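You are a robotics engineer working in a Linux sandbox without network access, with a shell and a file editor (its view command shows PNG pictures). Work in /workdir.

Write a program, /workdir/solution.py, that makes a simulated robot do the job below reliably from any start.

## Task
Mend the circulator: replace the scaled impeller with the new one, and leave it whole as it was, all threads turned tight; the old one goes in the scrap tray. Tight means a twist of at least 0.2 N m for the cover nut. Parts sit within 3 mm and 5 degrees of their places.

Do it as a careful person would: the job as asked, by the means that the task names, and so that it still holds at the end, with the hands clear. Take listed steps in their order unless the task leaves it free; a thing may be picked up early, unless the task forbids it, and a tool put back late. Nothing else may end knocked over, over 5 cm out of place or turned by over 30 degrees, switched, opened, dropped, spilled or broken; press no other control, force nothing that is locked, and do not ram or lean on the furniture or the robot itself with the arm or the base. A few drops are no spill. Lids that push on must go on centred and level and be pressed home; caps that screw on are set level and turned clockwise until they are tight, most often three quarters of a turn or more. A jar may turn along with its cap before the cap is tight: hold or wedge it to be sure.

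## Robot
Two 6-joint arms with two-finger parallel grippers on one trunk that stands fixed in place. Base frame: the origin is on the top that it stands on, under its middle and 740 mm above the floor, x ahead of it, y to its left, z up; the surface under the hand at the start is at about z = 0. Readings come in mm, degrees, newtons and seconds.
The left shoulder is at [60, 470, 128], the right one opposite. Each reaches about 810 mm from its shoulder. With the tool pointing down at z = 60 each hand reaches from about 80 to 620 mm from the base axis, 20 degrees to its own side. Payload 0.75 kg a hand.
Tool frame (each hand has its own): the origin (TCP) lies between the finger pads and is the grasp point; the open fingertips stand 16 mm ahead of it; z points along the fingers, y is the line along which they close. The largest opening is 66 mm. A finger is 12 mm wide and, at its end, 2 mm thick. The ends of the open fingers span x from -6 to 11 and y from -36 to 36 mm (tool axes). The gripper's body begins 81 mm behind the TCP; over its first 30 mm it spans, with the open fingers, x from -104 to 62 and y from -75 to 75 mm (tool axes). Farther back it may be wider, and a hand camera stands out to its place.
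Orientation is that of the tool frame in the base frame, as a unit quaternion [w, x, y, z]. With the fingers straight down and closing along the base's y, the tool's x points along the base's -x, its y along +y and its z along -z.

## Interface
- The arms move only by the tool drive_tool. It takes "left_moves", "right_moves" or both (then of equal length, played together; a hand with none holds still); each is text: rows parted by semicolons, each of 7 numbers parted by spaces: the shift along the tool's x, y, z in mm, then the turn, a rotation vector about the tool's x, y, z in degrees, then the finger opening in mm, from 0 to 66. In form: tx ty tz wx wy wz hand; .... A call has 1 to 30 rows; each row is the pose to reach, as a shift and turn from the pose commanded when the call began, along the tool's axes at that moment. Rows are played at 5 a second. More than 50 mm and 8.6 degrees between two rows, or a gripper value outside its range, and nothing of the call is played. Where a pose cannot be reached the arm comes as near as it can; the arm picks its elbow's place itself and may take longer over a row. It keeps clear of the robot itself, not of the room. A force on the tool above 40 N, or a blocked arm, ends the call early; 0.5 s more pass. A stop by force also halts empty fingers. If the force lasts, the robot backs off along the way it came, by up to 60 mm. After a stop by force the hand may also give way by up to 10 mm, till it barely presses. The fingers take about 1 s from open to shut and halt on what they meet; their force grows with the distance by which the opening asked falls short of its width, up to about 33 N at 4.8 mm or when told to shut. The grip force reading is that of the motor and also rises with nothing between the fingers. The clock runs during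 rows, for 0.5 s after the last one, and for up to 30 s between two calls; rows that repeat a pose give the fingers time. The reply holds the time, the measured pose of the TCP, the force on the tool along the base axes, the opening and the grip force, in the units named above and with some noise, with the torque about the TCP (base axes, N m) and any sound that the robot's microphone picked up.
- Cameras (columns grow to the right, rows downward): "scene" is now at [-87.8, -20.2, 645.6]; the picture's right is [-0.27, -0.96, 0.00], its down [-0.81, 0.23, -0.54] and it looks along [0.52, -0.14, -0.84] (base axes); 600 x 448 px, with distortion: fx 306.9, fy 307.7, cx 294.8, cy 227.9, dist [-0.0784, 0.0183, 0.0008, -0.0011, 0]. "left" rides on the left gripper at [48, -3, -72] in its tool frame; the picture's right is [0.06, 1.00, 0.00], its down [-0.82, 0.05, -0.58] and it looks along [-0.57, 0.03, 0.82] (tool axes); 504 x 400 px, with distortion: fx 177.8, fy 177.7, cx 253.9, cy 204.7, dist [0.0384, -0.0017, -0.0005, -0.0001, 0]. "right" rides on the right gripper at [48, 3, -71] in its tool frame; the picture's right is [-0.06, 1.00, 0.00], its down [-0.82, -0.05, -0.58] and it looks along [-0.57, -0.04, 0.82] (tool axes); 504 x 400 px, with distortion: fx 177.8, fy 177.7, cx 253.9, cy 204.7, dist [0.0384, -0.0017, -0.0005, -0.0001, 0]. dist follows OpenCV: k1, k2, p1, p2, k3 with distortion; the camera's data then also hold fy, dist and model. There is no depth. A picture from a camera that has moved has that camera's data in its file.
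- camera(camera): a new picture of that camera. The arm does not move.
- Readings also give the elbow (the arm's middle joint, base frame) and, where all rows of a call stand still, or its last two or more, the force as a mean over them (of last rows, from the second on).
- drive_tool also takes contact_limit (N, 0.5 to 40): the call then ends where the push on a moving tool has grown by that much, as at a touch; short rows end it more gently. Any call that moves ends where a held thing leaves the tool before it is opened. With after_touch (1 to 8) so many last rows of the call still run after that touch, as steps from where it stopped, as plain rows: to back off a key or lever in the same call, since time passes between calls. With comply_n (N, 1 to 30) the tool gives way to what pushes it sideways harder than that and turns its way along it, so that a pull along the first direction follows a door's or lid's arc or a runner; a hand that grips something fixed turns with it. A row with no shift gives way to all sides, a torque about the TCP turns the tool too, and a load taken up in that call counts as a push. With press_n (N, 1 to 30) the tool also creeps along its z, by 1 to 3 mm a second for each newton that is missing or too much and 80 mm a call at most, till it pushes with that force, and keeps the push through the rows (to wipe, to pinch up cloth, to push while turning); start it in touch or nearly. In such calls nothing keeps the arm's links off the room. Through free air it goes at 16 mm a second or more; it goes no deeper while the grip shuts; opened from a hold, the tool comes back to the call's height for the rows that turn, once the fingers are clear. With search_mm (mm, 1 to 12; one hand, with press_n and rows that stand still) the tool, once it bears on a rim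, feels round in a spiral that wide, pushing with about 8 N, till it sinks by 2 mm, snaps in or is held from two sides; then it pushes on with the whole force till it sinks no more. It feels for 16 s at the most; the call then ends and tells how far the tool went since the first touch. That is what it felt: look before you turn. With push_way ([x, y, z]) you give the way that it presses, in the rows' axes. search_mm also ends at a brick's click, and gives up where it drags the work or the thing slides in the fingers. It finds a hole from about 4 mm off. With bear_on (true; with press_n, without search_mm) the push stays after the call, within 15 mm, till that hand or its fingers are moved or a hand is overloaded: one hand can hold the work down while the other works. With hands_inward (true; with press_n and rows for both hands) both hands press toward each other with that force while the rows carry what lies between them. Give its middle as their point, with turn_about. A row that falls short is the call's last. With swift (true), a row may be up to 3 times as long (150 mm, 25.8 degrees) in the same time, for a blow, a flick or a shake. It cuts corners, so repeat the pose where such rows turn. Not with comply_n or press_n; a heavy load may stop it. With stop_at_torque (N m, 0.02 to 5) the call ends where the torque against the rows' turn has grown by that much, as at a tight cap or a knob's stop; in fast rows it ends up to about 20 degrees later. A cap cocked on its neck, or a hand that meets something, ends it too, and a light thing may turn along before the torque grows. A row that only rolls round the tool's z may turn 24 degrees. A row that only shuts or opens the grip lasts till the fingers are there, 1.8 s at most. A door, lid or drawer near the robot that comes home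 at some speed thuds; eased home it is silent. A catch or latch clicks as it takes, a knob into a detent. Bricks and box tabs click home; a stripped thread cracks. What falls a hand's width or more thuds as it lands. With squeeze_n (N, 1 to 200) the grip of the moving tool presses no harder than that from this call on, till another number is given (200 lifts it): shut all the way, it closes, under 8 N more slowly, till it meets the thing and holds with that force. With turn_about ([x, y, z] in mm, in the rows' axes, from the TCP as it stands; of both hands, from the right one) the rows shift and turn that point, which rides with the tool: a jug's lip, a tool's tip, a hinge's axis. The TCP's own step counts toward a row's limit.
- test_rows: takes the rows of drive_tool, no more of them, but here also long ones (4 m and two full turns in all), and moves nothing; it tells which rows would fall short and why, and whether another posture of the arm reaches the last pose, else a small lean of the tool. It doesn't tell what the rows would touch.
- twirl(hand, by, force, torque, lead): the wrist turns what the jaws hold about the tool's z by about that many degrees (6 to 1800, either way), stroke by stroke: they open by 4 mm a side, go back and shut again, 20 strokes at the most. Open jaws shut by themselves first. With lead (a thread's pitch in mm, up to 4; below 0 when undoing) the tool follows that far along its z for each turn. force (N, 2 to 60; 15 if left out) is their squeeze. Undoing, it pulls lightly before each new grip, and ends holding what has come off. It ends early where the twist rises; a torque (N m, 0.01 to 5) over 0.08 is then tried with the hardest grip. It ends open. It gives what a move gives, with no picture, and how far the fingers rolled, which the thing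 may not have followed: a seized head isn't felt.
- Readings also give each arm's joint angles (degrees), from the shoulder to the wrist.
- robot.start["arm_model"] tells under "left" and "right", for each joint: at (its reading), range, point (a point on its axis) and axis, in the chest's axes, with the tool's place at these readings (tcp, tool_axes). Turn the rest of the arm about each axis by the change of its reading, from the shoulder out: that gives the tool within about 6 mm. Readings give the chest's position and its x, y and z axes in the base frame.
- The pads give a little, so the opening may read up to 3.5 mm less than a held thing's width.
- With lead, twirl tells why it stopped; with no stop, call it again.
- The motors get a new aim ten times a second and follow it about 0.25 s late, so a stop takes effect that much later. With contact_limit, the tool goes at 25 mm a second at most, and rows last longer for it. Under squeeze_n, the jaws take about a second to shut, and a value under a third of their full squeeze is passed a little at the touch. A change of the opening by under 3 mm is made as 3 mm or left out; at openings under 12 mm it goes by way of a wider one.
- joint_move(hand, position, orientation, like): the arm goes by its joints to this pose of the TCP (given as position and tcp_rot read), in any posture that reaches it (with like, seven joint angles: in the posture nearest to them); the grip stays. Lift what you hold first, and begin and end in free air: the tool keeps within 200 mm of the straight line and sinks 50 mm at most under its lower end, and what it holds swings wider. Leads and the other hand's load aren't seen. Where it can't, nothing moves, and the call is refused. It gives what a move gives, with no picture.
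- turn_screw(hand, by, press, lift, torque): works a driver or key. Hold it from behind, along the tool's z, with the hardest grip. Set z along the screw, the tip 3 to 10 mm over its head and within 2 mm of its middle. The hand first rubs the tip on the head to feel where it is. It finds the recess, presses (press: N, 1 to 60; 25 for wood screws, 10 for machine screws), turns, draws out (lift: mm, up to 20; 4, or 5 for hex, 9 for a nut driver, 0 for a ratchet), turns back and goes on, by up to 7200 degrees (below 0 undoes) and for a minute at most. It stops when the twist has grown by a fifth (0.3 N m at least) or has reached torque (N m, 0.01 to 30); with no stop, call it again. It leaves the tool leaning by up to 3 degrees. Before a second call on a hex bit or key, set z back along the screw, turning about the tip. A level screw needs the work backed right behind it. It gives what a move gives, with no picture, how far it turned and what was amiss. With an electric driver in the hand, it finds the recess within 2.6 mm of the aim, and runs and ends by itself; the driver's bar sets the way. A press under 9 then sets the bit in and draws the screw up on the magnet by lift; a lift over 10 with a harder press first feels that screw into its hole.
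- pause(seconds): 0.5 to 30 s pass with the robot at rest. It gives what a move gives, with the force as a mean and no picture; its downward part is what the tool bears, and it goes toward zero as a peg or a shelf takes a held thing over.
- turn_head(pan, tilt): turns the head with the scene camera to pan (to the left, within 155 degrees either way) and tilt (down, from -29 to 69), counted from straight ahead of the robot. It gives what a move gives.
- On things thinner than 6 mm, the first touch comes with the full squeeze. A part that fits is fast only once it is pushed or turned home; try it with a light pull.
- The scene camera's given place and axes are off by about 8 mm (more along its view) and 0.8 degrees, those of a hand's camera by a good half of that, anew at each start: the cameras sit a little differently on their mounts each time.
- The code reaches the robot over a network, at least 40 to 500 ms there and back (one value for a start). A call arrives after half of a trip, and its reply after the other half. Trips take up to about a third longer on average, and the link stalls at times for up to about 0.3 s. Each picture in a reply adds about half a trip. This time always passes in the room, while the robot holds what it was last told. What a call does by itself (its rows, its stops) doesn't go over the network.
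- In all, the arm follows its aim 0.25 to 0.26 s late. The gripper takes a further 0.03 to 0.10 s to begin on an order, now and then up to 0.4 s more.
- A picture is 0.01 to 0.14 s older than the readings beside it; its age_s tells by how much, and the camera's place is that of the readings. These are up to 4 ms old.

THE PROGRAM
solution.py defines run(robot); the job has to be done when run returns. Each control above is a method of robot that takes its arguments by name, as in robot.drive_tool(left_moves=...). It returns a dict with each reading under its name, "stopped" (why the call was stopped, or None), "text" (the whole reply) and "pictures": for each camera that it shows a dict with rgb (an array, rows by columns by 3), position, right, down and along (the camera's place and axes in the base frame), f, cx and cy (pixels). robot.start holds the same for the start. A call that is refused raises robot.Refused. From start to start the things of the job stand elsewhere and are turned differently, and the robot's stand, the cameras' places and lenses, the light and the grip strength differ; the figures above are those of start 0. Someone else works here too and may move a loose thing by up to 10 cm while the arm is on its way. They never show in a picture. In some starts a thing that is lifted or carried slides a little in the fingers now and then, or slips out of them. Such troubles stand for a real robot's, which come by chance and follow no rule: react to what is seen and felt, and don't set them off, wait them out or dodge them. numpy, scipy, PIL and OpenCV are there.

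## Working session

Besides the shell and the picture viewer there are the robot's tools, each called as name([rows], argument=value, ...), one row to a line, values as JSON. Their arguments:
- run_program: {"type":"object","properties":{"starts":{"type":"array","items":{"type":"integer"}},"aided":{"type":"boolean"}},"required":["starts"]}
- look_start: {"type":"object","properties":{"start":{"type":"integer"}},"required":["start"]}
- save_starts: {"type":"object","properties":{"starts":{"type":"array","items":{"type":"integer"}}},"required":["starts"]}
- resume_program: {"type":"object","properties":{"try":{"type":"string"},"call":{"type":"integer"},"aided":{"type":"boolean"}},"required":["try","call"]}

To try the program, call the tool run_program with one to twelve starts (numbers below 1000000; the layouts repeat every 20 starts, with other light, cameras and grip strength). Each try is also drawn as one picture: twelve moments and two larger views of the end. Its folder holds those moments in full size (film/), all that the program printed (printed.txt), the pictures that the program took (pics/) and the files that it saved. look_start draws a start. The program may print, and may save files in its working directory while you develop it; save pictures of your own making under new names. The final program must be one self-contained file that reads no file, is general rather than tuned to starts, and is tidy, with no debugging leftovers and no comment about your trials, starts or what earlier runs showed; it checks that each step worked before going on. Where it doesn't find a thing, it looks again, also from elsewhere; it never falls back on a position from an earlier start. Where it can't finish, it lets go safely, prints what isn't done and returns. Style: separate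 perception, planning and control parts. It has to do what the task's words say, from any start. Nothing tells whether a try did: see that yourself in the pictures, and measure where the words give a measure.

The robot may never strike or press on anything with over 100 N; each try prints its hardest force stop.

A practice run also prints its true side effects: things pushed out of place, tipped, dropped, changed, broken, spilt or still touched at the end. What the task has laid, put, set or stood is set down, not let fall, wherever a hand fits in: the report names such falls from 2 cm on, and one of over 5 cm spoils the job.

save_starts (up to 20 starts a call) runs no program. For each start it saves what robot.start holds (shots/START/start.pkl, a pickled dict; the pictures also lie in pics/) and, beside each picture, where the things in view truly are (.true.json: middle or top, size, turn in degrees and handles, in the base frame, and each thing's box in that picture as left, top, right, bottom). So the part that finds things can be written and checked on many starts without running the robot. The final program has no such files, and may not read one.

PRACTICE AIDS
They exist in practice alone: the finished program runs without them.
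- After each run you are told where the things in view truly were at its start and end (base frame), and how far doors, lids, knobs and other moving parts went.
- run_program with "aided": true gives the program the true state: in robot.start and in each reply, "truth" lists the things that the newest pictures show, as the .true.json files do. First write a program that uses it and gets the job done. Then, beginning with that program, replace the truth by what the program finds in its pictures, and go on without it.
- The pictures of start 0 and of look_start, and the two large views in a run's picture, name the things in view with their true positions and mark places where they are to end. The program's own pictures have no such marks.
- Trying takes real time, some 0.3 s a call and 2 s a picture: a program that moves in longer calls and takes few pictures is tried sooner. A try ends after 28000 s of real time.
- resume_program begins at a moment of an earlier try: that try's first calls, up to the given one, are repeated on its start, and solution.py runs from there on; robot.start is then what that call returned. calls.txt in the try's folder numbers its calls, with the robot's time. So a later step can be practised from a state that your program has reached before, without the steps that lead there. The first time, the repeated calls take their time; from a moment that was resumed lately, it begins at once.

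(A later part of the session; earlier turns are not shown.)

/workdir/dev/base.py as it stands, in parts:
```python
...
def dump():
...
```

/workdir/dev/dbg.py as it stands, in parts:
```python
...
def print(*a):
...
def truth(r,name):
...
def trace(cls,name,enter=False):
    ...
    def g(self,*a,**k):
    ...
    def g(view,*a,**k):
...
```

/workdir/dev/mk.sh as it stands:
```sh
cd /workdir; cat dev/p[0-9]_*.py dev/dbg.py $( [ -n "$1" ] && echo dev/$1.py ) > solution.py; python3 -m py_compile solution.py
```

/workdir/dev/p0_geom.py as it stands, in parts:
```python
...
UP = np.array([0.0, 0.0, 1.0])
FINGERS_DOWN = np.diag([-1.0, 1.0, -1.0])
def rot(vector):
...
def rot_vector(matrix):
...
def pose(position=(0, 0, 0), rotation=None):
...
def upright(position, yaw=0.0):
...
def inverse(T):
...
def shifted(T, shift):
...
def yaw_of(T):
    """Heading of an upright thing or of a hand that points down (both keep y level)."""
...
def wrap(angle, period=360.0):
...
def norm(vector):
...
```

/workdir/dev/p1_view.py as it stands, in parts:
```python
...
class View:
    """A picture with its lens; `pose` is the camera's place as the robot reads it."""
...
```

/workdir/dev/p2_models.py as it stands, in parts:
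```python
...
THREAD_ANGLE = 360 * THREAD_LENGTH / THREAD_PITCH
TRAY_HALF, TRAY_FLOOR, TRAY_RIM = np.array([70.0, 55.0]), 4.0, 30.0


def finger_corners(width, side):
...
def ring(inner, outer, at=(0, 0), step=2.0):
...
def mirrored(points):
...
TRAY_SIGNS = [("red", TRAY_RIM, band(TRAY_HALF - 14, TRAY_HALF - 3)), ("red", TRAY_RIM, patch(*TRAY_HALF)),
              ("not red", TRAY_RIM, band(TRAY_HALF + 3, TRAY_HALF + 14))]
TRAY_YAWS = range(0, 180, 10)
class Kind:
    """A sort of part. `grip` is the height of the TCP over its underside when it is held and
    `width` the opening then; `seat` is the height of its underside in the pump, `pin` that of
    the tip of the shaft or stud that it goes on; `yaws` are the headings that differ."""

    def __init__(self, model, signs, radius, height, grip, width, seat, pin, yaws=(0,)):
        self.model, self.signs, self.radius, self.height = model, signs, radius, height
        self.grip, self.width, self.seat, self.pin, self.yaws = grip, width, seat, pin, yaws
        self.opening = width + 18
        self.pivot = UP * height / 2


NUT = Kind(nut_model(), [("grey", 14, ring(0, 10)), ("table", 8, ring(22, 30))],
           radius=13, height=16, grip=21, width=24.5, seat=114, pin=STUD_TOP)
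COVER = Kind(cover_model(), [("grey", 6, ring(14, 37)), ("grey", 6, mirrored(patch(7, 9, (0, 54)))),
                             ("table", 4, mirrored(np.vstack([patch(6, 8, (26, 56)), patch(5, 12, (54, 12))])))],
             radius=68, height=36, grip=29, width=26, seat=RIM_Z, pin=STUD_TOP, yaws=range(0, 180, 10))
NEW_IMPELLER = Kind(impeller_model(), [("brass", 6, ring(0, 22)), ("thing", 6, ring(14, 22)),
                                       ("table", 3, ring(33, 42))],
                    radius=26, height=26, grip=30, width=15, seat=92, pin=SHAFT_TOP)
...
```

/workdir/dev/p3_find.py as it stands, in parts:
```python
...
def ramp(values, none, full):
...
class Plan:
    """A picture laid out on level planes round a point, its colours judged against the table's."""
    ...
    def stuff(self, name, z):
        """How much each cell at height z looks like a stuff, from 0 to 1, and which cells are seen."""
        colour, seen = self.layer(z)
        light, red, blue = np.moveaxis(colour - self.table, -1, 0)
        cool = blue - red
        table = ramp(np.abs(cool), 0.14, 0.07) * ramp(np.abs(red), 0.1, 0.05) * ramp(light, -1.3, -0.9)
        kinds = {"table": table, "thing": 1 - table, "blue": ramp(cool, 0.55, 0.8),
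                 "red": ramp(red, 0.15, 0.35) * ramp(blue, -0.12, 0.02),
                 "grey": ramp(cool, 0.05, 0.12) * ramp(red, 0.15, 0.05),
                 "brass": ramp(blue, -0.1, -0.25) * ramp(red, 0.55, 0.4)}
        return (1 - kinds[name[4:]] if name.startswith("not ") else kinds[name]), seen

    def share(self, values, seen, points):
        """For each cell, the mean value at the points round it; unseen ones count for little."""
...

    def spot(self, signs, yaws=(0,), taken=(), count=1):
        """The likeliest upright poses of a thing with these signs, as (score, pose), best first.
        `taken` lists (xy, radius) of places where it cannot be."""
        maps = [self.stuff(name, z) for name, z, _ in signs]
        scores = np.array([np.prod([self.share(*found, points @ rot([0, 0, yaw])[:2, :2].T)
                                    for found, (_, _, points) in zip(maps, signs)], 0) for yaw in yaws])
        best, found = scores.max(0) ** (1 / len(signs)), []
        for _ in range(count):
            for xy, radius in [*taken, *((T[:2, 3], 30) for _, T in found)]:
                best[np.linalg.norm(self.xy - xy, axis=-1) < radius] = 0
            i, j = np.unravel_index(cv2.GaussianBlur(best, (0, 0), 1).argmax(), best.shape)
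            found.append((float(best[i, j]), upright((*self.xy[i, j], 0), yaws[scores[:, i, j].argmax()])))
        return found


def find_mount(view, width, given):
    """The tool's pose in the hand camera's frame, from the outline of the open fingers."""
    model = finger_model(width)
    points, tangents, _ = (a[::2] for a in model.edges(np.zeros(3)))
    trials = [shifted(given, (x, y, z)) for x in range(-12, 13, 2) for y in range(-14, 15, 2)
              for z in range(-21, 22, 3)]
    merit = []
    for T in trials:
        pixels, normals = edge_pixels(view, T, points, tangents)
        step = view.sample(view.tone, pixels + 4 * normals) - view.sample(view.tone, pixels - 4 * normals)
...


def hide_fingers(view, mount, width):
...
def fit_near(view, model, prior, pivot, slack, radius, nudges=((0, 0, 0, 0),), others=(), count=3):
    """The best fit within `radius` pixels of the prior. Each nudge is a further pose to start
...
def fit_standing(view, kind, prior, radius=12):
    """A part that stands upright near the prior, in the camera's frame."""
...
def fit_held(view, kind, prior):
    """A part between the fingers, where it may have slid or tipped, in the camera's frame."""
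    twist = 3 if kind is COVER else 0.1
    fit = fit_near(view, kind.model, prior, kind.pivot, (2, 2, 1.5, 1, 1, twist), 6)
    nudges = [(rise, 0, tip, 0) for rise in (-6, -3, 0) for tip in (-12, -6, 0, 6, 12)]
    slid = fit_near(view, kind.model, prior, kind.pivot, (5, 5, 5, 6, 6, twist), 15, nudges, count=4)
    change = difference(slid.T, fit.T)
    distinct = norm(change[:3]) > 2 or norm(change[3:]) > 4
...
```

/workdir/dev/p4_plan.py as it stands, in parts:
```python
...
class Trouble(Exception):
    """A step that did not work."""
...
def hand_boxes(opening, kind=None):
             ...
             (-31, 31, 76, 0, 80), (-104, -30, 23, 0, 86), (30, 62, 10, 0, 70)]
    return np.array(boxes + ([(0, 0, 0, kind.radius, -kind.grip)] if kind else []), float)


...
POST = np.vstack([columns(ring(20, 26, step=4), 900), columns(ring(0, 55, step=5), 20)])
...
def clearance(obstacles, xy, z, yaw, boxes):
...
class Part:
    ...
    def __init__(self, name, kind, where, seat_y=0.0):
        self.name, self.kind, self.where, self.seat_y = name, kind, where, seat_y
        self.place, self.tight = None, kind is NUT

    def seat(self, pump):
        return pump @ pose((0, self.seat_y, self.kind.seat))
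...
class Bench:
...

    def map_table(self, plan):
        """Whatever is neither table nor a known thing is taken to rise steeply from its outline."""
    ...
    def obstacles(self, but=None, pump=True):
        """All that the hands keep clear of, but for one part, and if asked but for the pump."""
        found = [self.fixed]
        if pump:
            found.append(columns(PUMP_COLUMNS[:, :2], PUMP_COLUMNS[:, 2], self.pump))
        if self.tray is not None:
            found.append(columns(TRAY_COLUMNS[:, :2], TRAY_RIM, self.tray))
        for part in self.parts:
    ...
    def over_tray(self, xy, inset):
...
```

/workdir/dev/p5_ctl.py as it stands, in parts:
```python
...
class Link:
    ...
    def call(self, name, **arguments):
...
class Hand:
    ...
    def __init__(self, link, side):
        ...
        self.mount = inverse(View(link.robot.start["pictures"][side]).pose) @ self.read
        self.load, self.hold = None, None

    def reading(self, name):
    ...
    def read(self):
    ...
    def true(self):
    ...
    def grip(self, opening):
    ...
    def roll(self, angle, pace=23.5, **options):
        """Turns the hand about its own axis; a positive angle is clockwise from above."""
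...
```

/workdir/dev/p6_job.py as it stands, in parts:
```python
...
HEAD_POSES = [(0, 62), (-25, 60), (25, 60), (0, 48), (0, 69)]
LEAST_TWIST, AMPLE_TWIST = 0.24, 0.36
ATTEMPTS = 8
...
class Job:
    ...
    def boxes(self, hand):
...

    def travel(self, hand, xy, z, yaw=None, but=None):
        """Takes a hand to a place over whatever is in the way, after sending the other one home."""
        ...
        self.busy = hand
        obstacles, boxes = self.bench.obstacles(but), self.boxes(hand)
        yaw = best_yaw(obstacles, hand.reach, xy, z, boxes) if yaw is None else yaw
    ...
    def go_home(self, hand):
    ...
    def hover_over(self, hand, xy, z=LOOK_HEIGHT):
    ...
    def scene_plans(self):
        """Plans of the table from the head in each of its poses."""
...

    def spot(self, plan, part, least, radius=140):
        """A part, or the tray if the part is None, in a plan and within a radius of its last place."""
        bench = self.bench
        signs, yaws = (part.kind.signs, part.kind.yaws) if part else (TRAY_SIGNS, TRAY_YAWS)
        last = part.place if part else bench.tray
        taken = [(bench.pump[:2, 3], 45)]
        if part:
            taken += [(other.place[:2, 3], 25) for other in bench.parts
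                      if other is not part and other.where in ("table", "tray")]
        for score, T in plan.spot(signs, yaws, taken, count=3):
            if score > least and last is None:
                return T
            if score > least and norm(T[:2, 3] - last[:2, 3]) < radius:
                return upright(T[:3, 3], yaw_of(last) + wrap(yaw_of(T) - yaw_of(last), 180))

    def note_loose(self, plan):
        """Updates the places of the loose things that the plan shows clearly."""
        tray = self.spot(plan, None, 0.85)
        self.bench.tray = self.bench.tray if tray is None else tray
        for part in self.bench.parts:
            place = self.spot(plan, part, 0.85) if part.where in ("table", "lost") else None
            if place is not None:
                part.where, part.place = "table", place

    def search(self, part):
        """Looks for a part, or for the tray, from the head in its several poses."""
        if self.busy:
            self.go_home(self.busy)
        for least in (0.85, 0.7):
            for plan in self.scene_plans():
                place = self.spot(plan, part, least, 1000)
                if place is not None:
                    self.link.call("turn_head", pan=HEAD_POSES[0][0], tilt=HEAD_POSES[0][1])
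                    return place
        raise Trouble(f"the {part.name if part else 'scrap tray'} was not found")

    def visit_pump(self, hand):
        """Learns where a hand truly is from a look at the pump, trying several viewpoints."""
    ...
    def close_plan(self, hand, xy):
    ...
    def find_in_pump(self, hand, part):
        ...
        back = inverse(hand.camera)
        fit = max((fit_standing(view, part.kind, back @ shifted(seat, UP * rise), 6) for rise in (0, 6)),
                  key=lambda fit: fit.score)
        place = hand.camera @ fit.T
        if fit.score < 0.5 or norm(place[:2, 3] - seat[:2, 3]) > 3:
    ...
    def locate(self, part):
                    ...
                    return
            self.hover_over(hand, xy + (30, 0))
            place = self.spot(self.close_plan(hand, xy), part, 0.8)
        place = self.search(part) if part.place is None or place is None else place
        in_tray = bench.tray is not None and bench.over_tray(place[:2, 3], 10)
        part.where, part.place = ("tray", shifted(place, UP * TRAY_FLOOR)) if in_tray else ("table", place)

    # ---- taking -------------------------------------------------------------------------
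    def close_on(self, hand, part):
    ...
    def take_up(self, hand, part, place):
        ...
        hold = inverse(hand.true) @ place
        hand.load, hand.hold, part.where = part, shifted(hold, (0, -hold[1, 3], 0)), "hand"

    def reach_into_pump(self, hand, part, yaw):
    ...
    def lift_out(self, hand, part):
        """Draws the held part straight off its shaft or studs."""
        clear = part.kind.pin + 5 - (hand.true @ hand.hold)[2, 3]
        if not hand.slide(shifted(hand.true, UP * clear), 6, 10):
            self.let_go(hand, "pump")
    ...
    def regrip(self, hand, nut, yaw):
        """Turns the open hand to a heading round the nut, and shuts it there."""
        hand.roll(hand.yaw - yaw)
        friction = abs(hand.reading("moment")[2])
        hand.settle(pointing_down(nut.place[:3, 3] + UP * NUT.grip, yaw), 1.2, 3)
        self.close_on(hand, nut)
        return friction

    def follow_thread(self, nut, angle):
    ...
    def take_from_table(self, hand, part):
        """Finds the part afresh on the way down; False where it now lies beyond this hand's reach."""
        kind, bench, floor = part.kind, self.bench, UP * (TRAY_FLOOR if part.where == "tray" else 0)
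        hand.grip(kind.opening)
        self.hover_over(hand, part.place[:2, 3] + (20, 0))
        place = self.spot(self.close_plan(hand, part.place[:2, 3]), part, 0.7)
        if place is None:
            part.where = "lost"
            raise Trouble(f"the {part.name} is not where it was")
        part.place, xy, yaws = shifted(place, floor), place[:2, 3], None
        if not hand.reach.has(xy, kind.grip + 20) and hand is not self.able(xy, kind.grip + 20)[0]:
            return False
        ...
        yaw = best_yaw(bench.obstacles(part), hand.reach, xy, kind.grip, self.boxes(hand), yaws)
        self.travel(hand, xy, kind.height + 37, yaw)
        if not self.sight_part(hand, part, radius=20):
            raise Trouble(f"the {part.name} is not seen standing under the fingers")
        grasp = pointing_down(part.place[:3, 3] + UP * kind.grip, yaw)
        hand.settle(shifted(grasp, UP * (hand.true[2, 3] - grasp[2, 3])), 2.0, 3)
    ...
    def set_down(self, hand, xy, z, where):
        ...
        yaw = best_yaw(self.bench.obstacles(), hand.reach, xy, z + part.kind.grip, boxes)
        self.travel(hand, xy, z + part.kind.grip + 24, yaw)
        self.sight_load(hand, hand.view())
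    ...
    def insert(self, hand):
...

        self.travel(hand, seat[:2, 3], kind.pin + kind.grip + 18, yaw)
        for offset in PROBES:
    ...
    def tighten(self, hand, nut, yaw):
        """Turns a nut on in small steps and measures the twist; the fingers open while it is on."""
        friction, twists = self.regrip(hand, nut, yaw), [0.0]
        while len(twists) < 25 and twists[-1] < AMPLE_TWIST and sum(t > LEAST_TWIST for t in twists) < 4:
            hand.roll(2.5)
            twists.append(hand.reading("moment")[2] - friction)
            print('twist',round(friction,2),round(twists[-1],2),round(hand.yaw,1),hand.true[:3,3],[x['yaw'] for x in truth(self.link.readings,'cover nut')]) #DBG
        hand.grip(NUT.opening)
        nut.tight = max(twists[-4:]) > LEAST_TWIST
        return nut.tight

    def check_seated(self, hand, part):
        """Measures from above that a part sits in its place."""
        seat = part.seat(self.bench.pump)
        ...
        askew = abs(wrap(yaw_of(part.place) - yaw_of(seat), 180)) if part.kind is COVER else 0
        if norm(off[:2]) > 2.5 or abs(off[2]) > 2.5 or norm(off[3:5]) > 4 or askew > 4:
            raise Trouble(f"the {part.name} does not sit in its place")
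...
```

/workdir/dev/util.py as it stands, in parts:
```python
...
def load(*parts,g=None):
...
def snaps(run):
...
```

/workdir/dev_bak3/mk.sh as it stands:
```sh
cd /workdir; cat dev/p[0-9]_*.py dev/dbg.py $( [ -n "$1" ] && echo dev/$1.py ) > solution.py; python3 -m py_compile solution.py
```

```bash
cd /workdir; cat > dev/tw.py <<'E'
import sys,glob,re
for d in sorted(sum((glob.glob(f'/workdir/runs/{a}_*') for a in sys.argv[1:]),[])):
    out=[];cur=[];g=set()
    for l in open(d+'/trace.txt'):
        if l.startswith('twist'):
            w=l.split(); cur.append((float(w[1]),float(w[2])))
        else:
            if l.startswith('stroke'): g.add(re.findall(r'\] ([\d.]+) \[',l)[-1])
            if cur: out.append(f'f{cur[0][0]:.2f} n{len(cur)} max{max(c[1] for c in cur):.2f}'); cur=[]
    print(d.split('/')[-1][4:],' | '.join(out),min(g,default=''),max(g,default=''))
E
python3 dev/tw.py 011 012
```

```text
start1 f0.16 n3 max0.36 | f0.16 n2 max0.36 32.3 33.7
start11 f0.09 n6 max0.43 | f0.12 n3 max0.40 32.7 33.7
start12 f0.14 n7 max0.36 | f0.14 n8 max0.42 32.5 33.4
start13 f0.16 n5 max0.36 | f0.18 n9 max0.38 32.6 33.4
start2 f0.15 n4 max0.33 | f0.17 n7 max0.37 32.5 33.7
start3   
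start4   
start5 f0.13 n8 max0.36 | f0.14 n8 max0.35 32.7 33.6
start6 f0.09 n5 max0.35 | f0.09 n7 max0.28 32.3 34.1
start7 f0.13 n1 max0.42 | f0.10 n5 max0.33 32.4 33.7
start8 f0.14 n3 max0.37 | f0.10 n1 max0.36 32.6 33.3
start9 f0.16 n6 max0.40 | f0.14 n2 max0.36 32.3 33.2
start1047   
start122 f0.14 n12 max0.37 | f0.07 n1 max0.38 32.5 33.5
start14 f0.14 n6 max0.37 | f0.17 n7 max0.40 32.6 33.5
start15 f0.13 n9 max0.37 32.7 33.4
start16 f0.11 n4 max0.33 | f0.11 n5 max0.33 32.6 33.7
start17 f0.06 n4 max0.38 | f0.12 n2 max0.38 32.5 33.5
start18 f0.12 n5 max0.31 | f0.09 n5 max0.42 32.6 33.5
start19 f0.14 n4 max0.36 | f0.11 n1 max0.38 32.7 33.4
start3 f0.14 n8 max0.30 | f0.12 n5 max0.40 32.3 33.5
start333 f0.13 n5 max0.35 | f0.11 n7 max0.36 32.4 33.7
start4 f0.09 n5 max0.36 | f0.13 n9 max0.30 | f0.09 n5 max0.39 32.3 33.5
start7 f0.10 n3 max0.39 | f0.08 n4 max0.36 32.3 33.6
```

```bash
cd /workdir; cat > dev/tw2.py <<'E'
import sys,glob,re,numpy as np
for d in sorted(sum((glob.glob(f'/workdir/runs/{a}_*') for a in sys.argv[1:]),[])):
    cur=[];st=[]
    for l in open(d+'/trace.txt'):
        if l.startswith('twist'):
            w=l.split(); cur.append((float(w[1]),float(w[2]),eval(l[l.rindex('['):])))
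        elif l.startswith('stroke'):
            m=eval(re.findall(r'\[.*?\]',l)[0]); st.append((m[2],'True' in l,eval(l[l.rindex('['):])))
        elif cur:
            free=[a for a,b,c in st if not b]
            if free:
                y0=np.array(st[-1][2]); ys=[np.array(c[2]) for c in cur]
                dy=[int(((y0-y+180)%360-180)[np.abs((y0-ys[-1]+180)%360-180).argmax()]) if len(y)==len(y0)==len(ys[-1]) and len(y) else None for y in ys]
                print(d.split('/')[-1][4:],f'free {np.mean(free):.3f}±{np.std(free):.3f} stop {st[-1][0]:.2f} fr {cur[0][0]:.2f} raw',[round(a+b,2) for a,b,c in cur],dy)
            cur=[];st=[]
E
python3 dev/tw2.py 011 012
```

```text
start1 free 0.146±0.017 stop -0.49 fr 0.16 raw [0.43, 0.47, 0.52] [1, 2, 4]
start1 free 0.149±0.031 stop -0.45 fr 0.16 raw [0.49, 0.52] [1, 2]
start11 free 0.131±0.015 stop -0.36 fr 0.09 raw [0.32, 0.29, 0.26, 0.34, 0.38, 0.52] [0, 0, 0, 0, 0, 2]
start11 free 0.133±0.026 stop -0.44 fr 0.12 raw [0.41, 0.47, 0.52] [1, 3, 5]
start12 free 0.146±0.014 stop -0.41 fr 0.14 raw [0.31, 0.36, 0.26, 0.19, 0.37, 0.39, 0.5] [0, 0, 0, 1, 1, 1, 2]
start12 free 0.153±0.028 stop -0.49 fr 0.14 raw [0.33, 0.21, 0.22, 0.34, 0.44, 0.49, 0.47, 0.56] [0, 0, 0, 0, 1, 1, 3, 4]
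start13 free 0.148±0.026 stop -0.38 fr 0.16 raw [0.37, 0.45, 0.48, 0.47, 0.52] [1, 3, 5, 8, 10]
start13 free 0.177±0.024 stop -0.34 fr 0.18 raw [0.45, 0.41, 0.34, 0.28, 0.36, 0.38, 0.44, 0.44, 0.56] [1, 1, 1, 1, 1, 2, 2, 2, 3]
start2 free 0.165±0.028 stop -0.42 fr 0.15 raw [0.48, 0.46, 0.43, 0.45] [1, 1, 1, 2]
start2 free 0.156±0.022 stop -0.38 fr 0.17 raw [0.38, 0.31, 0.12, 0.29, 0.4, 0.48, 0.54] [0, 0, 0, 0, 0, 1, 1]
start5 free 0.174±0.014 stop -0.37 fr 0.13 raw [0.39, 0.44, 0.34, 0.31, 0.27, 0.27, 0.35, 0.49] [1, 1, 1, 1, 1, 1, 2, 2]
start5 free 0.167±0.021 stop -0.31 fr 0.14 raw [0.37, 0.3, 0.29, 0.32, 0.4, 0.41, 0.44, 0.49] [0, 0, 1, 1, 1, 1, 2, 2]
start6 free 0.109±0.028 stop -0.25 fr 0.09 raw [0.28, 0.37, 0.44, 0.38, 0.41] [0, 0, 1, 2, 4]
start6 free 0.136±0.024 stop -0.48 fr 0.09 raw [0.37, 0.37, 0.33, 0.31, 0.32, 0.32, 0.35] [0, 1, 1, 1, 1, 2, 2]
start7 free 0.124±0.025 stop -0.35 fr 0.13 raw [0.55] [0]
start7 free 0.126±0.032 stop -0.37 fr 0.10 raw [0.37, 0.39, 0.33, 0.36, 0.43] [2, 4, 7, 9, 9]
start8 free 0.143±0.022 stop -0.47 fr 0.14 raw [0.49, 0.48, 0.51] [1, 3, 5]
start8 free 0.149±0.012 stop -0.41 fr 0.10 raw [0.46] [1]
start9 free 0.157±0.026 stop -0.38 fr 0.16 raw [0.33, 0.32, 0.24, 0.28, 0.33, 0.56] [0, 0, 0, 0, 0, 1]
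start9 free 0.147±0.021 stop -0.45 fr 0.14 raw [0.45, 0.5] [1, 3]
start122 free 0.152±0.031 stop -0.32 fr 0.14 raw [0.31, 0.31, 0.33, 0.37, 0.31, 0.28, 0.35, 0.32, 0.46, 0.44, 0.46, 0.51] [1, 4, 6, 7, 7, 7, 7, 8, 8, 10, 12, 13]
start122 free 0.160±0.027 stop -0.39 fr 0.07 raw [0.45] [0]
start14 free 0.134±0.025 stop -0.41 fr 0.14 raw [0.24, 0.27, 0.38, 0.38, 0.48, 0.51] [0, 0, 0, 0, 0, 1]
start14 free 0.160±0.026 stop -0.40 fr 0.17 raw [0.36, 0.34, 0.27, 0.28, 0.44, 0.5, 0.57] [0, 0, 0, 1, 1, 1, 2]
start15 free 0.141±0.015 stop -0.40 fr 0.13 raw [0.36, 0.34, 0.31, 0.19, 0.31, 0.35, 0.43, 0.44, 0.5] [0, 0, 0, 1, 1, 1, 1, 2, 3]
start16 free 0.137±0.031 stop -0.42 fr 0.11 raw [0.44, 0.42, 0.43, 0.44] [1, 4, 6, 8]
start16 free 0.126±0.018 stop -0.45 fr 0.11 raw [0.4, 0.44, 0.4, 0.29, 0.36] [1, 1, 2, 2, 2]
start17 free 0.106±0.024 stop -0.30 fr 0.06 raw [0.3, 0.26, 0.34, 0.44] [0, 0, 1, 1]
start17 free 0.123±0.022 stop -0.45 fr 0.12 raw [0.46, 0.5] [2, 3]
start18 free 0.160±0.033 stop -0.42 fr 0.12 raw [0.4, 0.43, 0.4, 0.34, 0.4] [2, 3, 4, 4, 4]
start18 free 0.156±0.051 stop -0.39 fr 0.09 raw [0.34, 0.31, 0.32, 0.44, 0.51] [0, 0, 0, 0, 1]
start19 free 0.164±0.032 stop -0.43 fr 0.14 raw [0.3, 0.25, 0.38, 0.5] [0, 0, 0, 0]
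start19 free 0.151±0.022 stop -0.43 fr 0.11 raw [0.49] [0]
start3 free 0.166±0.024 stop -0.43 fr 0.14 raw [0.42, 0.44, 0.38, 0.37, 0.41, 0.24, 0.27, 0.41] [1, 1, 1, 2, 2, 2, 2, 2]
start3 free 0.141±0.010 stop -0.47 fr 0.12 raw [0.34, 0.26, 0.33, 0.46, 0.52] [0, 0, 0, 0, 1]
start333 free 0.161±0.011 stop -0.33 fr 0.13 raw [0.34, 0.41, 0.46, 0.48, 0.44] [2, 4, 6, 9, 9]
start333 free 0.140±0.014 stop -0.52 fr 0.11 raw [0.36, 0.35, 0.29, 0.32, 0.4, 0.45, 0.47] [0, 0, 0, 0, 0, 1, 1]
start4 free 0.134±0.020 stop -0.42 fr 0.09 raw [0.29, 0.19, 0.29, 0.4, 0.45] [0, 0, 0, 0, 1]
start4 free 0.143±0.014 stop -0.46 fr 0.13 raw [0.43, 0.42, 0.41, 0.37, 0.25, 0.32, 0.32, 0.37, 0.39] [1, 1, 1, 2, 2, 2, 2, 2, 3]
start4 free 0.130±0.009 stop -0.36 fr 0.09 raw [0.25, 0.29, 0.34, 0.42, 0.48] [0, 0, 0, 0, 1]
start7 free 0.129±0.023 stop -0.44 fr 0.10 raw [0.42, 0.43, 0.49] [1, 4, 4]
start7 free 0.112±0.026 stop -0.35 fr 0.08 raw [0.32, 0.39, 0.43, 0.44] [0, 1, 3, 5]
```

```bash
cd /workdir/dev; grep -E 'fit_held' ../runs/012_start7/trace.txt | cut -c1-150 | sed -n 3,8p; cat > t10.py <<'E'
from util import *
load('p0_geom','p1_view','p2_models','p3_find','p4_plan')
from multiprocessing import Pool
K={'cover nut':NUT,'pump cover':COVER,'new impeller':NEW_IMPELLER}
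def things(t):
    t=t or []; return t['things'] if isinstance(t,dict) else t
def one(d):
    run=d.split('/')[-1]; S=snaps(run); out=[]
    L=pickle.load(open(d+'/log.pkl','rb'))
    t0=[x for x in things(L[0][2]['truth']) if x['name']=='pump cover'][0]['centre']
    pump=S[-1]['pump']; off=pump[:2,3]-t0[:2]
    views=[]
    for s in S:
        if s['tag']!='close_plan' or s['hold'] is not None: continue
        v=View(s['pic']); hide_fingers(v,s['mount'],s['width']); cam=s['true']@inverse(s['mount'])
        views.append(('hand',s['i'],v,cam,s['true'][:2,3],(210,210),s['truth']))
    for i,(n,k,r) in enumerate(L):
        if n=='camera' and k['camera']=='scene' and i>20:
            v=View(r['pictures']['scene']); views.append(('head',i,v,v.pose,(300,0),(350,540),r['truth']))
    for tag,i,v,cam,c,half,tr in views:
        plan=Plan(v,cam,c,half)
        for name,kind in K.items():
            real=[np.array(x['centre'][:2])+off for x in things(tr) if x['name']==name and x['centre'][2]<25]
            for score,T in plan.spot(kind.signs,kind.yaws,[(pump[:2,3],45)],3):
                if score<0.6: continue
                f=fit_standing(v,kind,inverse(cam)@T,6)
                dist=min([norm(x-T[:2,3]) for x in real],default=999)
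                out.append((tag,name,dist<30,score,f.score,f.count,run,i,T[:2,3]-pump[:2,3]))
    return out
if __name__=='__main__':
    R=sum(Pool(2).map(one,sorted(glob.glob('/workdir/runs/012_*')+glob.glob('/workdir/runs/011_start1*'))),[])
    pickle.dump(R,open('/workdir/tmp/t10.pkl','wb'))
    for tag in('hand','head'):
        for name in K:
            for ok in(True,False):
                A=np.array([r[3:6] for r in R if r[:3]==(tag,name,ok)])
                if len(A): print(tag,name,ok,len(A),'colour',np.percentile(A[:,0],[0,5,50,95,100]),'fit',np.percentile(A[:,1],[0,5,25,50,75,95,100]))
E
time python3 t10.py
```

```text
      fit_held 236 0.85 n227 d[ -0.6  -1.6 -11.6] [-3.1  2.5  1.6] hold [ 0.7 -1.7 39.7] [-3.4  2.   3.2]
      fit_held 263 0.79 n79 d[-0.1 -0.   0.3] [-0.1  0.5  0. ] hold [-0.9 -0.  29.2] [-0.   0.5 -2.6]
      fit_held 265 0.83 n85 d[ 0.1 -0.1  0.3] [-0.2 -0.3 -0. ] hold [-1.  -0.1 28.9] [-0.2  0.2 -2.6]
      fit_held 296 0.70 n69 d[ 0.2  1.2 -5.8] [ 2.9 -0.4 -0. ] hold [ 0.1  0.1 36.4] [ 2.5  2.6 92. ]
      fit_held 299 0.70 n71 d[-0.3  0.  -0. ] [ 0.  0. -0.] hold [ 0.1 -0.2 36.4] [ 2.5  2.6 92. ]
      fit_held 335 0.80 n182 d[ 1.2 -0.1 -0.2] [ 0.1 -0.5  0.4] hold [-1.6 -0.  28.4] [-0.2 -0.6  5.6]
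hand cover nut True 67 colour [0.85 0.88 1.   1.   1.  ] fit [0.62 0.7  0.76 0.8  0.89 0.92 0.93]
hand cover nut False 197 colour [0.65 0.74 0.81 0.88 0.91] fit [0.   0.14 0.25 0.32 0.38 0.48 0.54]
hand pump cover True 33 colour [0.66 0.76 0.96 0.98 0.99] fit [0.56 0.62 0.72 0.79 0.84 0.88 0.91]
hand pump cover False 221 colour [0.61 0.64 0.77 0.88 0.91] fit [0.  0.  0.  0.  0.  0.3 0.5]
hand new impeller True 28 colour [0.68 0.78 0.99 1.   1.  ] fit [0.73 0.78 0.84 0.91 0.95 0.97 0.97]
hand new impeller False 10 colour [0.62 0.63 0.7  0.79 0.79] fit [0.29 0.29 0.33 0.35 0.36 0.38 0.39]
head cover nut True 75 colour [0.94 0.97 1.   1.   1.  ] fit [0.78 0.79 0.82 0.85 0.9  0.91 0.92]
head cover nut False 117 colour [0.75 0.78 0.82 0.94 0.96] fit [0.   0.19 0.34 0.41 0.5  0.56 0.6 ]
head pump cover True 11 colour [0.98 0.98 1.   1.   1.  ] fit [0.55 0.62 0.7  0.71 0.72 0.75 0.76]
head pump cover False 181 colour [0.65 0.79 0.83 0.87 0.92] fit [0.   0.   0.   0.   0.   0.24 0.38]
head new impeller True 51 colour [0.63 0.87 1.   1.   1.  ] fit [0.4  0.51 0.73 0.78 0.82 0.9  0.91]
head new impeller False 45 colour [0.61 0.61 0.67 0.75 0.77] fit [0.23 0.29 0.34 0.38 0.46 0.57 0.62]
real	2m23.756s
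user	4m28.067s
sys	0m0.857s
```

```bash
cd /workdir/dev; python3 - <<'E'
import pickle,numpy as np
np.set_printoptions(precision=2,suppress=True,linewidth=200)
R=pickle.load(open('/workdir/tmp/t10.pkl','rb'))
for tag in('hand','head'):
    for name in('cover nut','pump cover','new impeller'):
        T=sorted([r for r in R if r[:3]==(tag,name,True)],key=lambda r:r[3]*r[4]); F=sorted([r for r in R if r[:3]==(tag,name,False)],key=lambda r:-r[3]*r[4])
        f=lambda r:f'{r[3]*r[4]:.2f}({r[3]:.2f},n{r[5]},{r[6][9:]}:{r[7]},{r[8].round(0)})'
        print(tag,name,'\n  T',*map(f,T[:4]),'\n  F',*map(f,F[:4]))
E
```

```text
hand cover nut 
  T 0.53(0.85,n45,16:220,[-114. -103.]) 0.64(0.92,n93,12:297,[-101.  -99.]) 0.65(1.00,n82,1:451,[-125.  -44.]) 0.65(0.98,n80,122:337,[ -76. -118.]) 
  F 0.46(0.87,n73,333:239,[ 247. -108.]) 0.45(0.83,n73,1047:213,[27. 89.]) 0.45(0.83,n32,16:385,[105. -35.]) 0.44(0.81,n34,1:451,[-62.  52.])
hand pump cover 
  T 0.47(0.84,n105,13:237,[ 257. -180.]) 0.56(0.66,n74,1:272,[-185.   64.]) 0.57(0.98,n208,14:292,[111. 242.]) 0.58(0.88,n155,333:239,[ 253. -165.]) 
  F 0.38(0.76,n35,13:237,[251.  30.]) 0.35(0.72,n35,19:222,[-260. -115.]) 0.33(0.81,n79,15:424,[137. -31.]) 0.29(0.75,n33,15:223,[-27. -45.])
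hand new impeller 
  T 0.59(0.68,n142,11:224,[-189. -136.]) 0.62(0.73,n27,7:280,[  40. -138.]) 0.73(1.00,n119,19:222,[-131.  -34.]) 0.77(1.00,n126,15:223,[-144.  -12.]) 
  F 0.28(0.72,n60,19:259,[ 90. -63.]) 0.27(0.72,n22,14:256,[ 36. -56.]) 0.27(0.79,n50,13:237,[47. 36.]) 0.24(0.65,n57,11:224,[ 78. -52.])
head cover nut 
  T 0.76(0.94,n110,13:150,[ 50. 148.]) 0.77(0.99,n106,16:163,[ 50. 157.]) 0.78(0.99,n107,16:130,[ 50. 157.]) 0.78(0.97,n110,13:182,[ 53. 148.]) 
  F 0.55(0.92,n82,1047:172,[223. 401.]) 0.49(0.86,n78,1:70,[ 81. -61.]) 0.48(0.86,n77,13:82,[176. -32.]) 0.48(0.82,n80,3:175,[ 87. -70.])
head pump cover 
  T 0.54(0.98,n199,14:198,[100. 232.]) 0.69(1.00,n248,15:201,[-156.   99.]) 0.69(1.00,n250,1:215,[-189.   62.]) 0.70(0.99,n254,4:272,[-186.   33.]) 
  F 0.32(0.85,n137,14:60,[340. -62.]) 0.30(0.82,n130,12:69,[270. -10.]) 0.30(0.87,n124,1:70,[210. -34.]) 0.29(0.85,n123,333:149,[ 69. -91.])
head new impeller 
  T 0.25(0.63,n66,14:60,[118.  58.]) 0.42(0.89,n77,3:67,[ 45. 131.]) 0.44(0.87,n82,7:200,[  37. -139.]) 0.46(0.88,n86,14:132,[124.  67.]) 
  F 0.47(0.76,n101,122:197,[191. 163.]) 0.44(0.77,n94,1047:172,[196. 134.]) 0.38(0.69,n87,14:60,[286.  -2.]) 0.38(0.69,n85,14:198,[286.  -2.])
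```

```bash
cd /workdir/dev; cat > moves.py <<'E'
import sys,pickle,glob,numpy as np
np.set_printoptions(precision=0,suppress=True,linewidth=200)
for d in sorted(sum((glob.glob(f'/workdir/runs/{a}_*') for a in sys.argv[1:]),[])):
    L=pickle.load(open(d+'/log.pkl','rb')); last={}; hands=None; pump=None
    for i,(n,k,r) in enumerate(L):
        if 'left_position' in r: hands=[np.array(r[s+'_position']) for s in('left','right')]
        t=r.get('truth') or []; t=t['things'] if isinstance(t,dict) else t
        now={}
        for x in t:
            if 'centre' in x: now.setdefault(x['name'],[]).append(np.array(x['centre']))
        if pump is None: pump=now['pump cover'][0]
        for name,ps in now.items():
            for p in ps:
                old=last.get(name,[])
                if p[2]<25 and old and min(np.linalg.norm(p-q) for q in old)>15 and min(np.linalg.norm(h-p) for h in hands)>45 and len(old)>=len(ps):
                    q=min([q for q in old if all(np.linalg.norm(q-z)>5 for z in ps)] or old,key=lambda q:np.linalg.norm(p-q))
                    if q[2]<25: print(d.split('/')[-1],i,r.get('time'),name,q,'->',p,'by',round(np.linalg.norm(p-q)),'rel pump',(p-pump)[:2],'hand',min(hands,key=lambda h:np.linalg.norm(h-p)))
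            keep=[q for q in last.get(name,[]) if name=='cover nut' and len(ps)==1 and np.linalg.norm(q-ps[0])>5]
            last[name]=ps+(sorted(keep,key=lambda q:-np.linalg.norm(q-ps[0]))[:1])
E
python3 moves.py 010 011 012
```

```text
011_start1 313 461.7 pump cover [ 82. 168.  18.] -> [129. 147.  18.] by 51 rel pump [-141.   47.] hand [ 97. 159.  77.]
011_start7 288 439.4 new impeller [ 166. -135.   13.] -> [ 120. -125.   13.] by 47 rel pump [   0. -125.] hand [ 171. -144.   62.]
011_start8 419 719.4 cover nut [207. -71.   8.] -> [255. -52.   8.] by 52 rel pump [ -65. -102.] hand [209. -72.  58.]
011_start9 290 486.6 new impeller [137.  -8.  13.] -> [140.  51.  13.] by 59 rel pump [-130.  -49.] hand [156.  -1.  63.]
012_start15 218 387.1 cover nut [158.  -8.   8.] -> [71. 38.  8.] by 98 rel pump [-199.  -62.] hand [247. 440. 329.]
```

```bash
cd /workdir/dev; python3 - <<'E'
def sub(f,a,b,n=1):
    s=open(f).read(); assert s.count(a)==n,(f,a,s.count(a)); open(f,'w').write(s.replace(a,b))
def between(f,a,b,new):
    s=open(f).read(); i=s.index(a); j=s.index(b,i); open(f,'w').write(s[:i]+new+s[j:])

# ---- how low a load may hang
sub('p2_models.py','''    the tip of the shaft or stud that it goes on; `yaws` are the headings that differ."""''',
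'''    the tip of the shaft or stud that it goes on; `yaws` are the headings that differ. A part that
    slides in the fingers hangs at most `hang` below the TCP."""''')
sub('p2_models.py','''        self.opening = width + 18
''','''        self.opening, self.hang = width + 18, height + FINGER_TIP
''')
sub('p2_models.py','''TRAY_HALF, TRAY_FLOOR, TRAY_RIM = np.array([70.0, 55.0]), 4.0, 30.0
''','''TRAY_HALF, TRAY_FLOOR, TRAY_RIM = np.array([70.0, 55.0]), 4.0, 30.0
FINGER_TIP = 16.0
''')
sub('p2_models.py','("table", 8, ring(22, 30))','("ground", 8, ring(22, 30))')
sub('p2_models.py','("table", 4, mirrored(np.v','("ground", 4, mirrored(np.v')
sub('p2_models.py','("table", 3, ring(33, 42))','("ground", 3, ring(33, 42))')
sub('p3_find.py','''        kinds = {"table": table, "thing": 1 - table, "blue": ramp(cool, 0.55, 0.8),
                 "red": ramp(red, 0.15, 0.35) * ramp(blue, -0.12, 0.02),
''','''        tray = ramp(red, 0.15, 0.35) * ramp(blue, -0.12, 0.02)
        kinds = {"table": table, "thing": 1 - table, "red": tray, "ground": np.maximum(table, tray),
                 "blue": ramp(cool, 0.55, 0.8),
''')
sub('p4_plan.py','kind.radius, -kind.grip)]','kind.radius, -kind.hang)]')
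sub('p3_find.py','''    nudges = [(rise, 0, tip, 0) for rise in (-6, -3, 0) for tip in (-12, -6, 0, 6, 12)]
    slid = fit_near(view, kind.model, prior, kind.pivot, (5, 5, 5, 6, 6, twist), 15, nudges, count=4)
''','''    nudges = [(-drop, 0, tip, 0) for drop in np.arange(0, kind.hang - kind.grip + 1, 3.5) for tip in (-12, -6, 0, 6, 12)]
    slid = fit_near(view, kind.model, prior, kind.pivot, (5, 5, 10, 6, 6, twist), 15, nudges, count=5)
''')
f='p6_job.py'
sub(f,'''        clear = part.kind.pin + 5 - (hand.true @ hand.hold)[2, 3]
''','''        clear = part.kind.pin + part.kind.hang - hand.true[2, 3]
''')
sub(f,'self.travel(hand, xy, z + part.kind.grip + 24, yaw)','self.travel(hand, xy, z + part.kind.hang + 12, yaw)')
sub(f,'kind.pin + kind.grip + 18','kind.pin + kind.hang + 8',2)

# ---- candidates are borne out by their outline
between('p3_find.py','    def spot(self, signs','def find_mount','''    def spot(self, signs, yaws=(0,), taken=(), near=None, radius=np.inf, count=1):
        """The likeliest upright poses of a thing with these signs, as (score, pose), best first, within
        a radius of the pose `near`. `taken` lists (xy, radius) of places where it cannot be."""
        maps = [self.stuff(name, z) for name, z, _ in signs]
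        scores = np.array([np.prod([self.share(*found, points @ rot([0, 0, yaw])[:2, :2].T)
                                    for found, (_, _, points) in zip(maps, signs)], 0) for yaw in yaws])
        best, found = scores.max(0) ** (1 / len(signs)), []
        if near is not None:
            best[np.linalg.norm(self.xy - near[:2, 3], axis=-1) > radius] = 0
        for _ in range(count):
            for xy, reach in [*taken, *((T[:2, 3], 30) for _, T in found)]:
                best[np.linalg.norm(self.xy - xy, axis=-1) < reach] = 0
            i, j = np.unravel_index(cv2.GaussianBlur(best, (0, 0), 1).argmax(), best.shape)
            found.append((float(best[i, j]), upright((*self.xy[i, j], 0), yaws[scores[:, i, j].argmax()])))
        return found


''')
s=open('p3_find.py').read()
s=s.rstrip('\n')+'''


def find_standing(plan, kind, taken, last, radius):
    """The place in a plan whose colours and outline are most like a part's, and a score for it."""
    best = 0.0, None
    for colour, rough in plan.spot(kind.signs, kind.yaws, taken, last, radius, count=4):
        if colour > max(best[0], 0.6):
            fit = fit_standing(plan.view, kind, inverse(plan.camera) @ rough, 6)
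            T, before = plan.camera @ fit.T, 0 if last is None else yaw_of(last)
            place = upright(T[:3, 3] * (1, 1, 0), before + wrap(yaw_of(T) - before, 180))
            best = max(best, (colour * fit.score, place), key=lambda found: found[0])
    return best


'''
open('p3_find.py','w').write(s)
between(f,'    def spot(self, plan','    def visit_pump','''    def spot(self, plan, part, least, radius=140):
        """A part, or the tray if the part is None, in a plan and within a radius of its last place."""
        bench = self.bench
        taken = [(bench.pump[:2, 3], 45)]
        if part:
            taken += [(other.place[:2, 3], 25) for other in bench.parts
                      if other is not part and other.where in ("table", "tray")]
            taken += [(xy, 25) for xy in part.missed]
            score, place = find_standing(plan, part.kind, taken, part.place, radius)
        else:
            score, place = plan.spot(TRAY_SIGNS, TRAY_YAWS, taken, bench.tray, radius)[0]
        return place if score > least else None

    def note_loose(self, plan):
        """Updates the places of the loose things that the plan shows clearly."""
        tray = self.spot(plan, None, 0.85)
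        self.bench.tray = self.bench.tray if tray is None else tray
        for part in self.bench.parts:
            if part.where in ("table", "lost"):
                place = self.spot(plan, part, 0.4 if part.place is None else 0.62)
                if place is not None:
                    self.bench.lay(part, place)

    def search(self, part):
        """Looks for a part, or for the tray, from the head in its several poses."""
        if self.busy:
            self.go_home(self.busy)
        for least in (0.62, 0.4) if part else (0.85, 0.7):
            for plan in self.scene_plans():
                place = self.spot(plan, part, least, np.inf)
                if place is not None:
                    self.link.call("turn_head", pan=HEAD_POSES[0][0], tilt=HEAD_POSES[0][1])
                    return place
        raise Trouble(f"the {part.name if part else 'scrap tray'} was not found")

''')
sub(f,'''            self.hover_over(hand, xy + (30, 0))
            place = self.spot(self.close_plan(hand, xy), part, 0.8)
        place = self.search(part) if part.place is None or place is None else place
        in_tray = bench.tray is not None and bench.over_tray(place[:2, 3], 10)
        part.where, part.place = ("tray", shifted(place, UP * TRAY_FLOOR)) if in_tray else ("table", place)
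''','''            self.hover_over(hand, xy - (40, 0))
            place = self.spot(self.close_plan(hand, xy), part, 0.55)
        bench.lay(part, self.search(part) if part.place is None or place is None else place)
''')
sub(f,'''        kind, bench, floor = part.kind, self.bench, UP * (TRAY_FLOOR if part.where == "tray" else 0)
        hand.grip(kind.opening)
        self.hover_over(hand, part.place[:2, 3] + (20, 0))
        place = self.spot(self.close_plan(hand, part.place[:2, 3]), part, 0.7)
        if place is None:
            part.where = "lost"
            raise Trouble(f"the {part.name} is not where it was")
        part.place, xy, yaws = shifted(place, floor), place[:2, 3], None
''','''        kind, bench = part.kind, self.bench
        hand.grip(kind.opening)
        self.hover_over(hand, part.place[:2, 3])
        place = self.spot(self.close_plan(hand, part.place[:2, 3]), part, 0.48)
        if place is None:
            part.miss()
            raise Trouble(f"the {part.name} is not where it was")
        bench.lay(part, place)
        xy, yaws = place[:2, 3], None
''')
sub(f,'''        self.travel(hand, xy, kind.height + 37, yaw)
''','''        if clearance(bench.obstacles(part), xy, kind.grip, yaw, self.boxes(hand)) < 2:
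            part.miss()
            raise Trouble(f"there is no room for the fingers round the {part.name}")
        self.travel(hand, xy, place[2, 3] + kind.height + 37, yaw)
''')
sub(f,'''        hand.load, hand.hold, part.where = part, shifted(hold, (0, -hold[1, 3], 0)), "hand"
''','''        hand.load, hand.hold = part, shifted(hold, (0, -hold[1, 3], 0))
        part.where, part.missed = "hand", []
''')
sub('p4_plan.py','''        self.place, self.tight = None, kind is NUT
''','''        self.place, self.tight, self.missed = None, kind is NUT, []

    def miss(self):
        """Notes that the part could not be had at its last place; the two newest such places are passed over."""
        self.where, self.missed = "lost", [*self.missed[-1:], self.place[:2, 3]]
''')
sub('p4_plan.py','''    def map_table(self, plan):''','''    def lay(self, part, place):
        """Notes that a part stands over this place of the table, in the tray if that is there."""
        in_tray = self.tray is not None and self.over_tray(place[:2, 3], 10)
        part.where, part.place = ("tray", shifted(place, UP * TRAY_FLOOR)) if in_tray else ("table", place)

    def map_table(self, plan):''')
sub('p4_plan.py','''        found = [self.fixed]
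''','''        found = [self.fixed]
        if but is not None:
            away = np.linalg.norm(self.fixed[:, :2] - but.place[:2, 3], axis=1) > but.kind.radius + 15
            found = [POST, self.fixed[away]]
''')
sub(f,'''    def travel(self, hand, xy, z, yaw=None, but=None):''','''    def travel(self, hand, xy, z, yaw=None):''')
sub(f,'self.bench.obstacles(but), self.boxes(hand)','self.bench.obstacles(), self.boxes(hand)')

# ---- seat check and tightening
sub(f,'''        fit = max((fit_standing(view, part.kind, back @ shifted(seat, UP * rise), 6) for rise in (0, 6)),
                  key=lambda fit: fit.score)
''','''        low, high = (fit_standing(view, part.kind, back @ shifted(seat, UP * rise), 6) for rise in (0, 6))
        fit = high if high.score > low.score + 0.04 else low
''')
sub(f,'abs(off[2]) > 2.5','abs(off[2]) > 3')
sub(f,'''        friction = abs(hand.reading("moment")[2])
''','''        hand.frictions.append(abs(hand.reading("moment")[2]))
''')
sub(f,'''        self.close_on(hand, nut)
        return friction
''','''        self.close_on(hand, nut)
''')
between(f,'        friction, twists = self.regrip','    def check_seated','''        self.regrip(hand, nut, yaw)
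        friction, twists = np.median(hand.frictions), [0.0]
        while len(twists) < 25 and twists[-1] < AMPLE_TWIST:
            hand.roll(2.5)
            twists.append(hand.reading("moment")[2] - friction)
            print('twist',round(friction,2),round(twists[-1],2),round(hand.yaw,1),hand.true[:3,3],[x['yaw'] for x in truth(self.link.readings,'cover nut')]) #DBG
        hand.grip(NUT.opening)
        nut.tight = twists[-1] >= AMPLE_TWIST or sum(twist > LEAST_TWIST for twist in twists) >= 2
        return nut.tight

''')
sub(f,'LEAST_TWIST, AMPLE_TWIST = 0.24, 0.36','LEAST_TWIST, AMPLE_TWIST = 0.25, 0.34')
sub('p5_ctl.py','''        self.load, self.hold = None, None
''','''        self.load, self.hold, self.frictions = None, None, []
''')
E
grep -n 'plan.spot\|\.spot(' p3_find.py p6_job.py; sh mk.sh
```

```text
p3_find.py:141:    for score, rough in plan.spot(PUMP_SIGNS, range(0, 180, 30), count=2):
p3_find.py:187:    for colour, rough in plan.spot(kind.signs, kind.yaws, taken, last, radius, count=4):
p6_job.py:107:            score, place = plan.spot(TRAY_SIGNS, TRAY_YAWS, taken, bench.tray, radius)[0]
p6_job.py:112:        tray = self.spot(plan, None, 0.85)
p6_job.py:116:                place = self.spot(plan, part, 0.4 if part.place is None else 0.62)
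p6_job.py:126:                place = self.spot(plan, part, least, np.inf)
p6_job.py:201:            place = self.spot(self.close_plan(hand, xy), part, 0.55)
p6_job.py:286:        place = self.spot(self.close_plan(hand, part.place[:2, 3]), part, 0.48)
p6_job.py:356:            tray = self.spot(self.close_plan(hand, last), None, 0.72)
```

```bash
cd /workdir/dev; cat > ed.py <<'E'
def sub(f,a,b,n=1):
    s=open(f).read(); assert s.count(a)==n,(f,a,s.count(a)); open(f,'w').write(s.replace(a,b))
def between(f,a,b,new):
    s=open(f).read(); i=s.index(a); j=s.index(b,i); open(f,'w').write(s[:i]+new+s[j:])
E
python3 - <<'E'
from ed import *
f='p6_job.py'
sub(f,'''    def spot(self, plan, part, least, radius=140):''','''    def spot(self, plan, part, least, radius=140, but=()):''')
sub(f,'''        taken = [(bench.pump[:2, 3], 45)]
''','''        taken = [(bench.pump[:2, 3], 45), *((xy, 25) for xy in but)]
''')
sub(f,'''            taken += [(xy, 25) for xy in part.missed]
''','')
sub(f,'''        for least in (0.62, 0.4) if part else (0.85, 0.7):
            for plan in self.scene_plans():
                place = self.spot(plan, part, least, np.inf)
''','''        for least, but in ((0.62, ()), (0.4, part.missed)) if part else ((0.85, ()), (0.7, ())):
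            for plan in self.scene_plans():
                place = self.spot(plan, part, least, np.inf, but)
''')
between('p4_plan.py','    def miss(self):','    def seat(self','''    def miss(self):
        """Notes that the part could not be had at its last place."""
        self.where = "lost"
        self.missed.append(self.place[:2, 3])

''')
sub(f,'''        if place is None:
            part.miss()
            raise Trouble(f"the {part.name} is not where it was")
        bench.lay(part, place)
        xy, yaws = place[:2, 3], None
''','''        if place is not None:
            bench.lay(part, place)
        place, xy, yaws = part.place, part.place[:2, 3], None
''')
sub(f,'''            raise Trouble(f"the {part.name} is not seen standing under the fingers")
''','''            part.miss()
            raise Trouble(f"the {part.name} is not seen standing under the fingers")
''')
E
sh mk.sh; cat > t11.py <<'E'
from util import *
load('p0_geom','p1_view','p2_models','p3_find','p4_plan')
S={s['i']:s for s in snaps('012_start7')}
for i,kind in ((236,COVER),(296,NEW_IMPELLER)):
    s=S[i]; v=View(s['pic']); hide_fingers(v,s['mount'],s['width'])
    for extra in (0,8):
        t=time.time(); f=fit_held(v,kind,s['mount']@s['hold']@pose(UP*extra)); h=inverse(s['mount'])@f.T
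        print(i,extra,round(f.score,2),h[:3,3],rot_vector(FINGERS_DOWN@h[:3,:3]),round(time.time()-t,2))
E
python3 t11.py
```

```text
236 0 0.86 [ 0.69 -1.71 39.78] [-3.41  2.05  3.18] 0.52
236 8 0.86 [ 0.69 -1.72 39.77] [-3.41  2.05  3.15] 0.48
296 0 0.69 [ 0.01  0.06 36.72] [ 2.74  2.74 91.98] 0.15
296 8 0.7 [ 0.03  0.05 36.65] [ 2.61  2.76 91.98] 0.15
```

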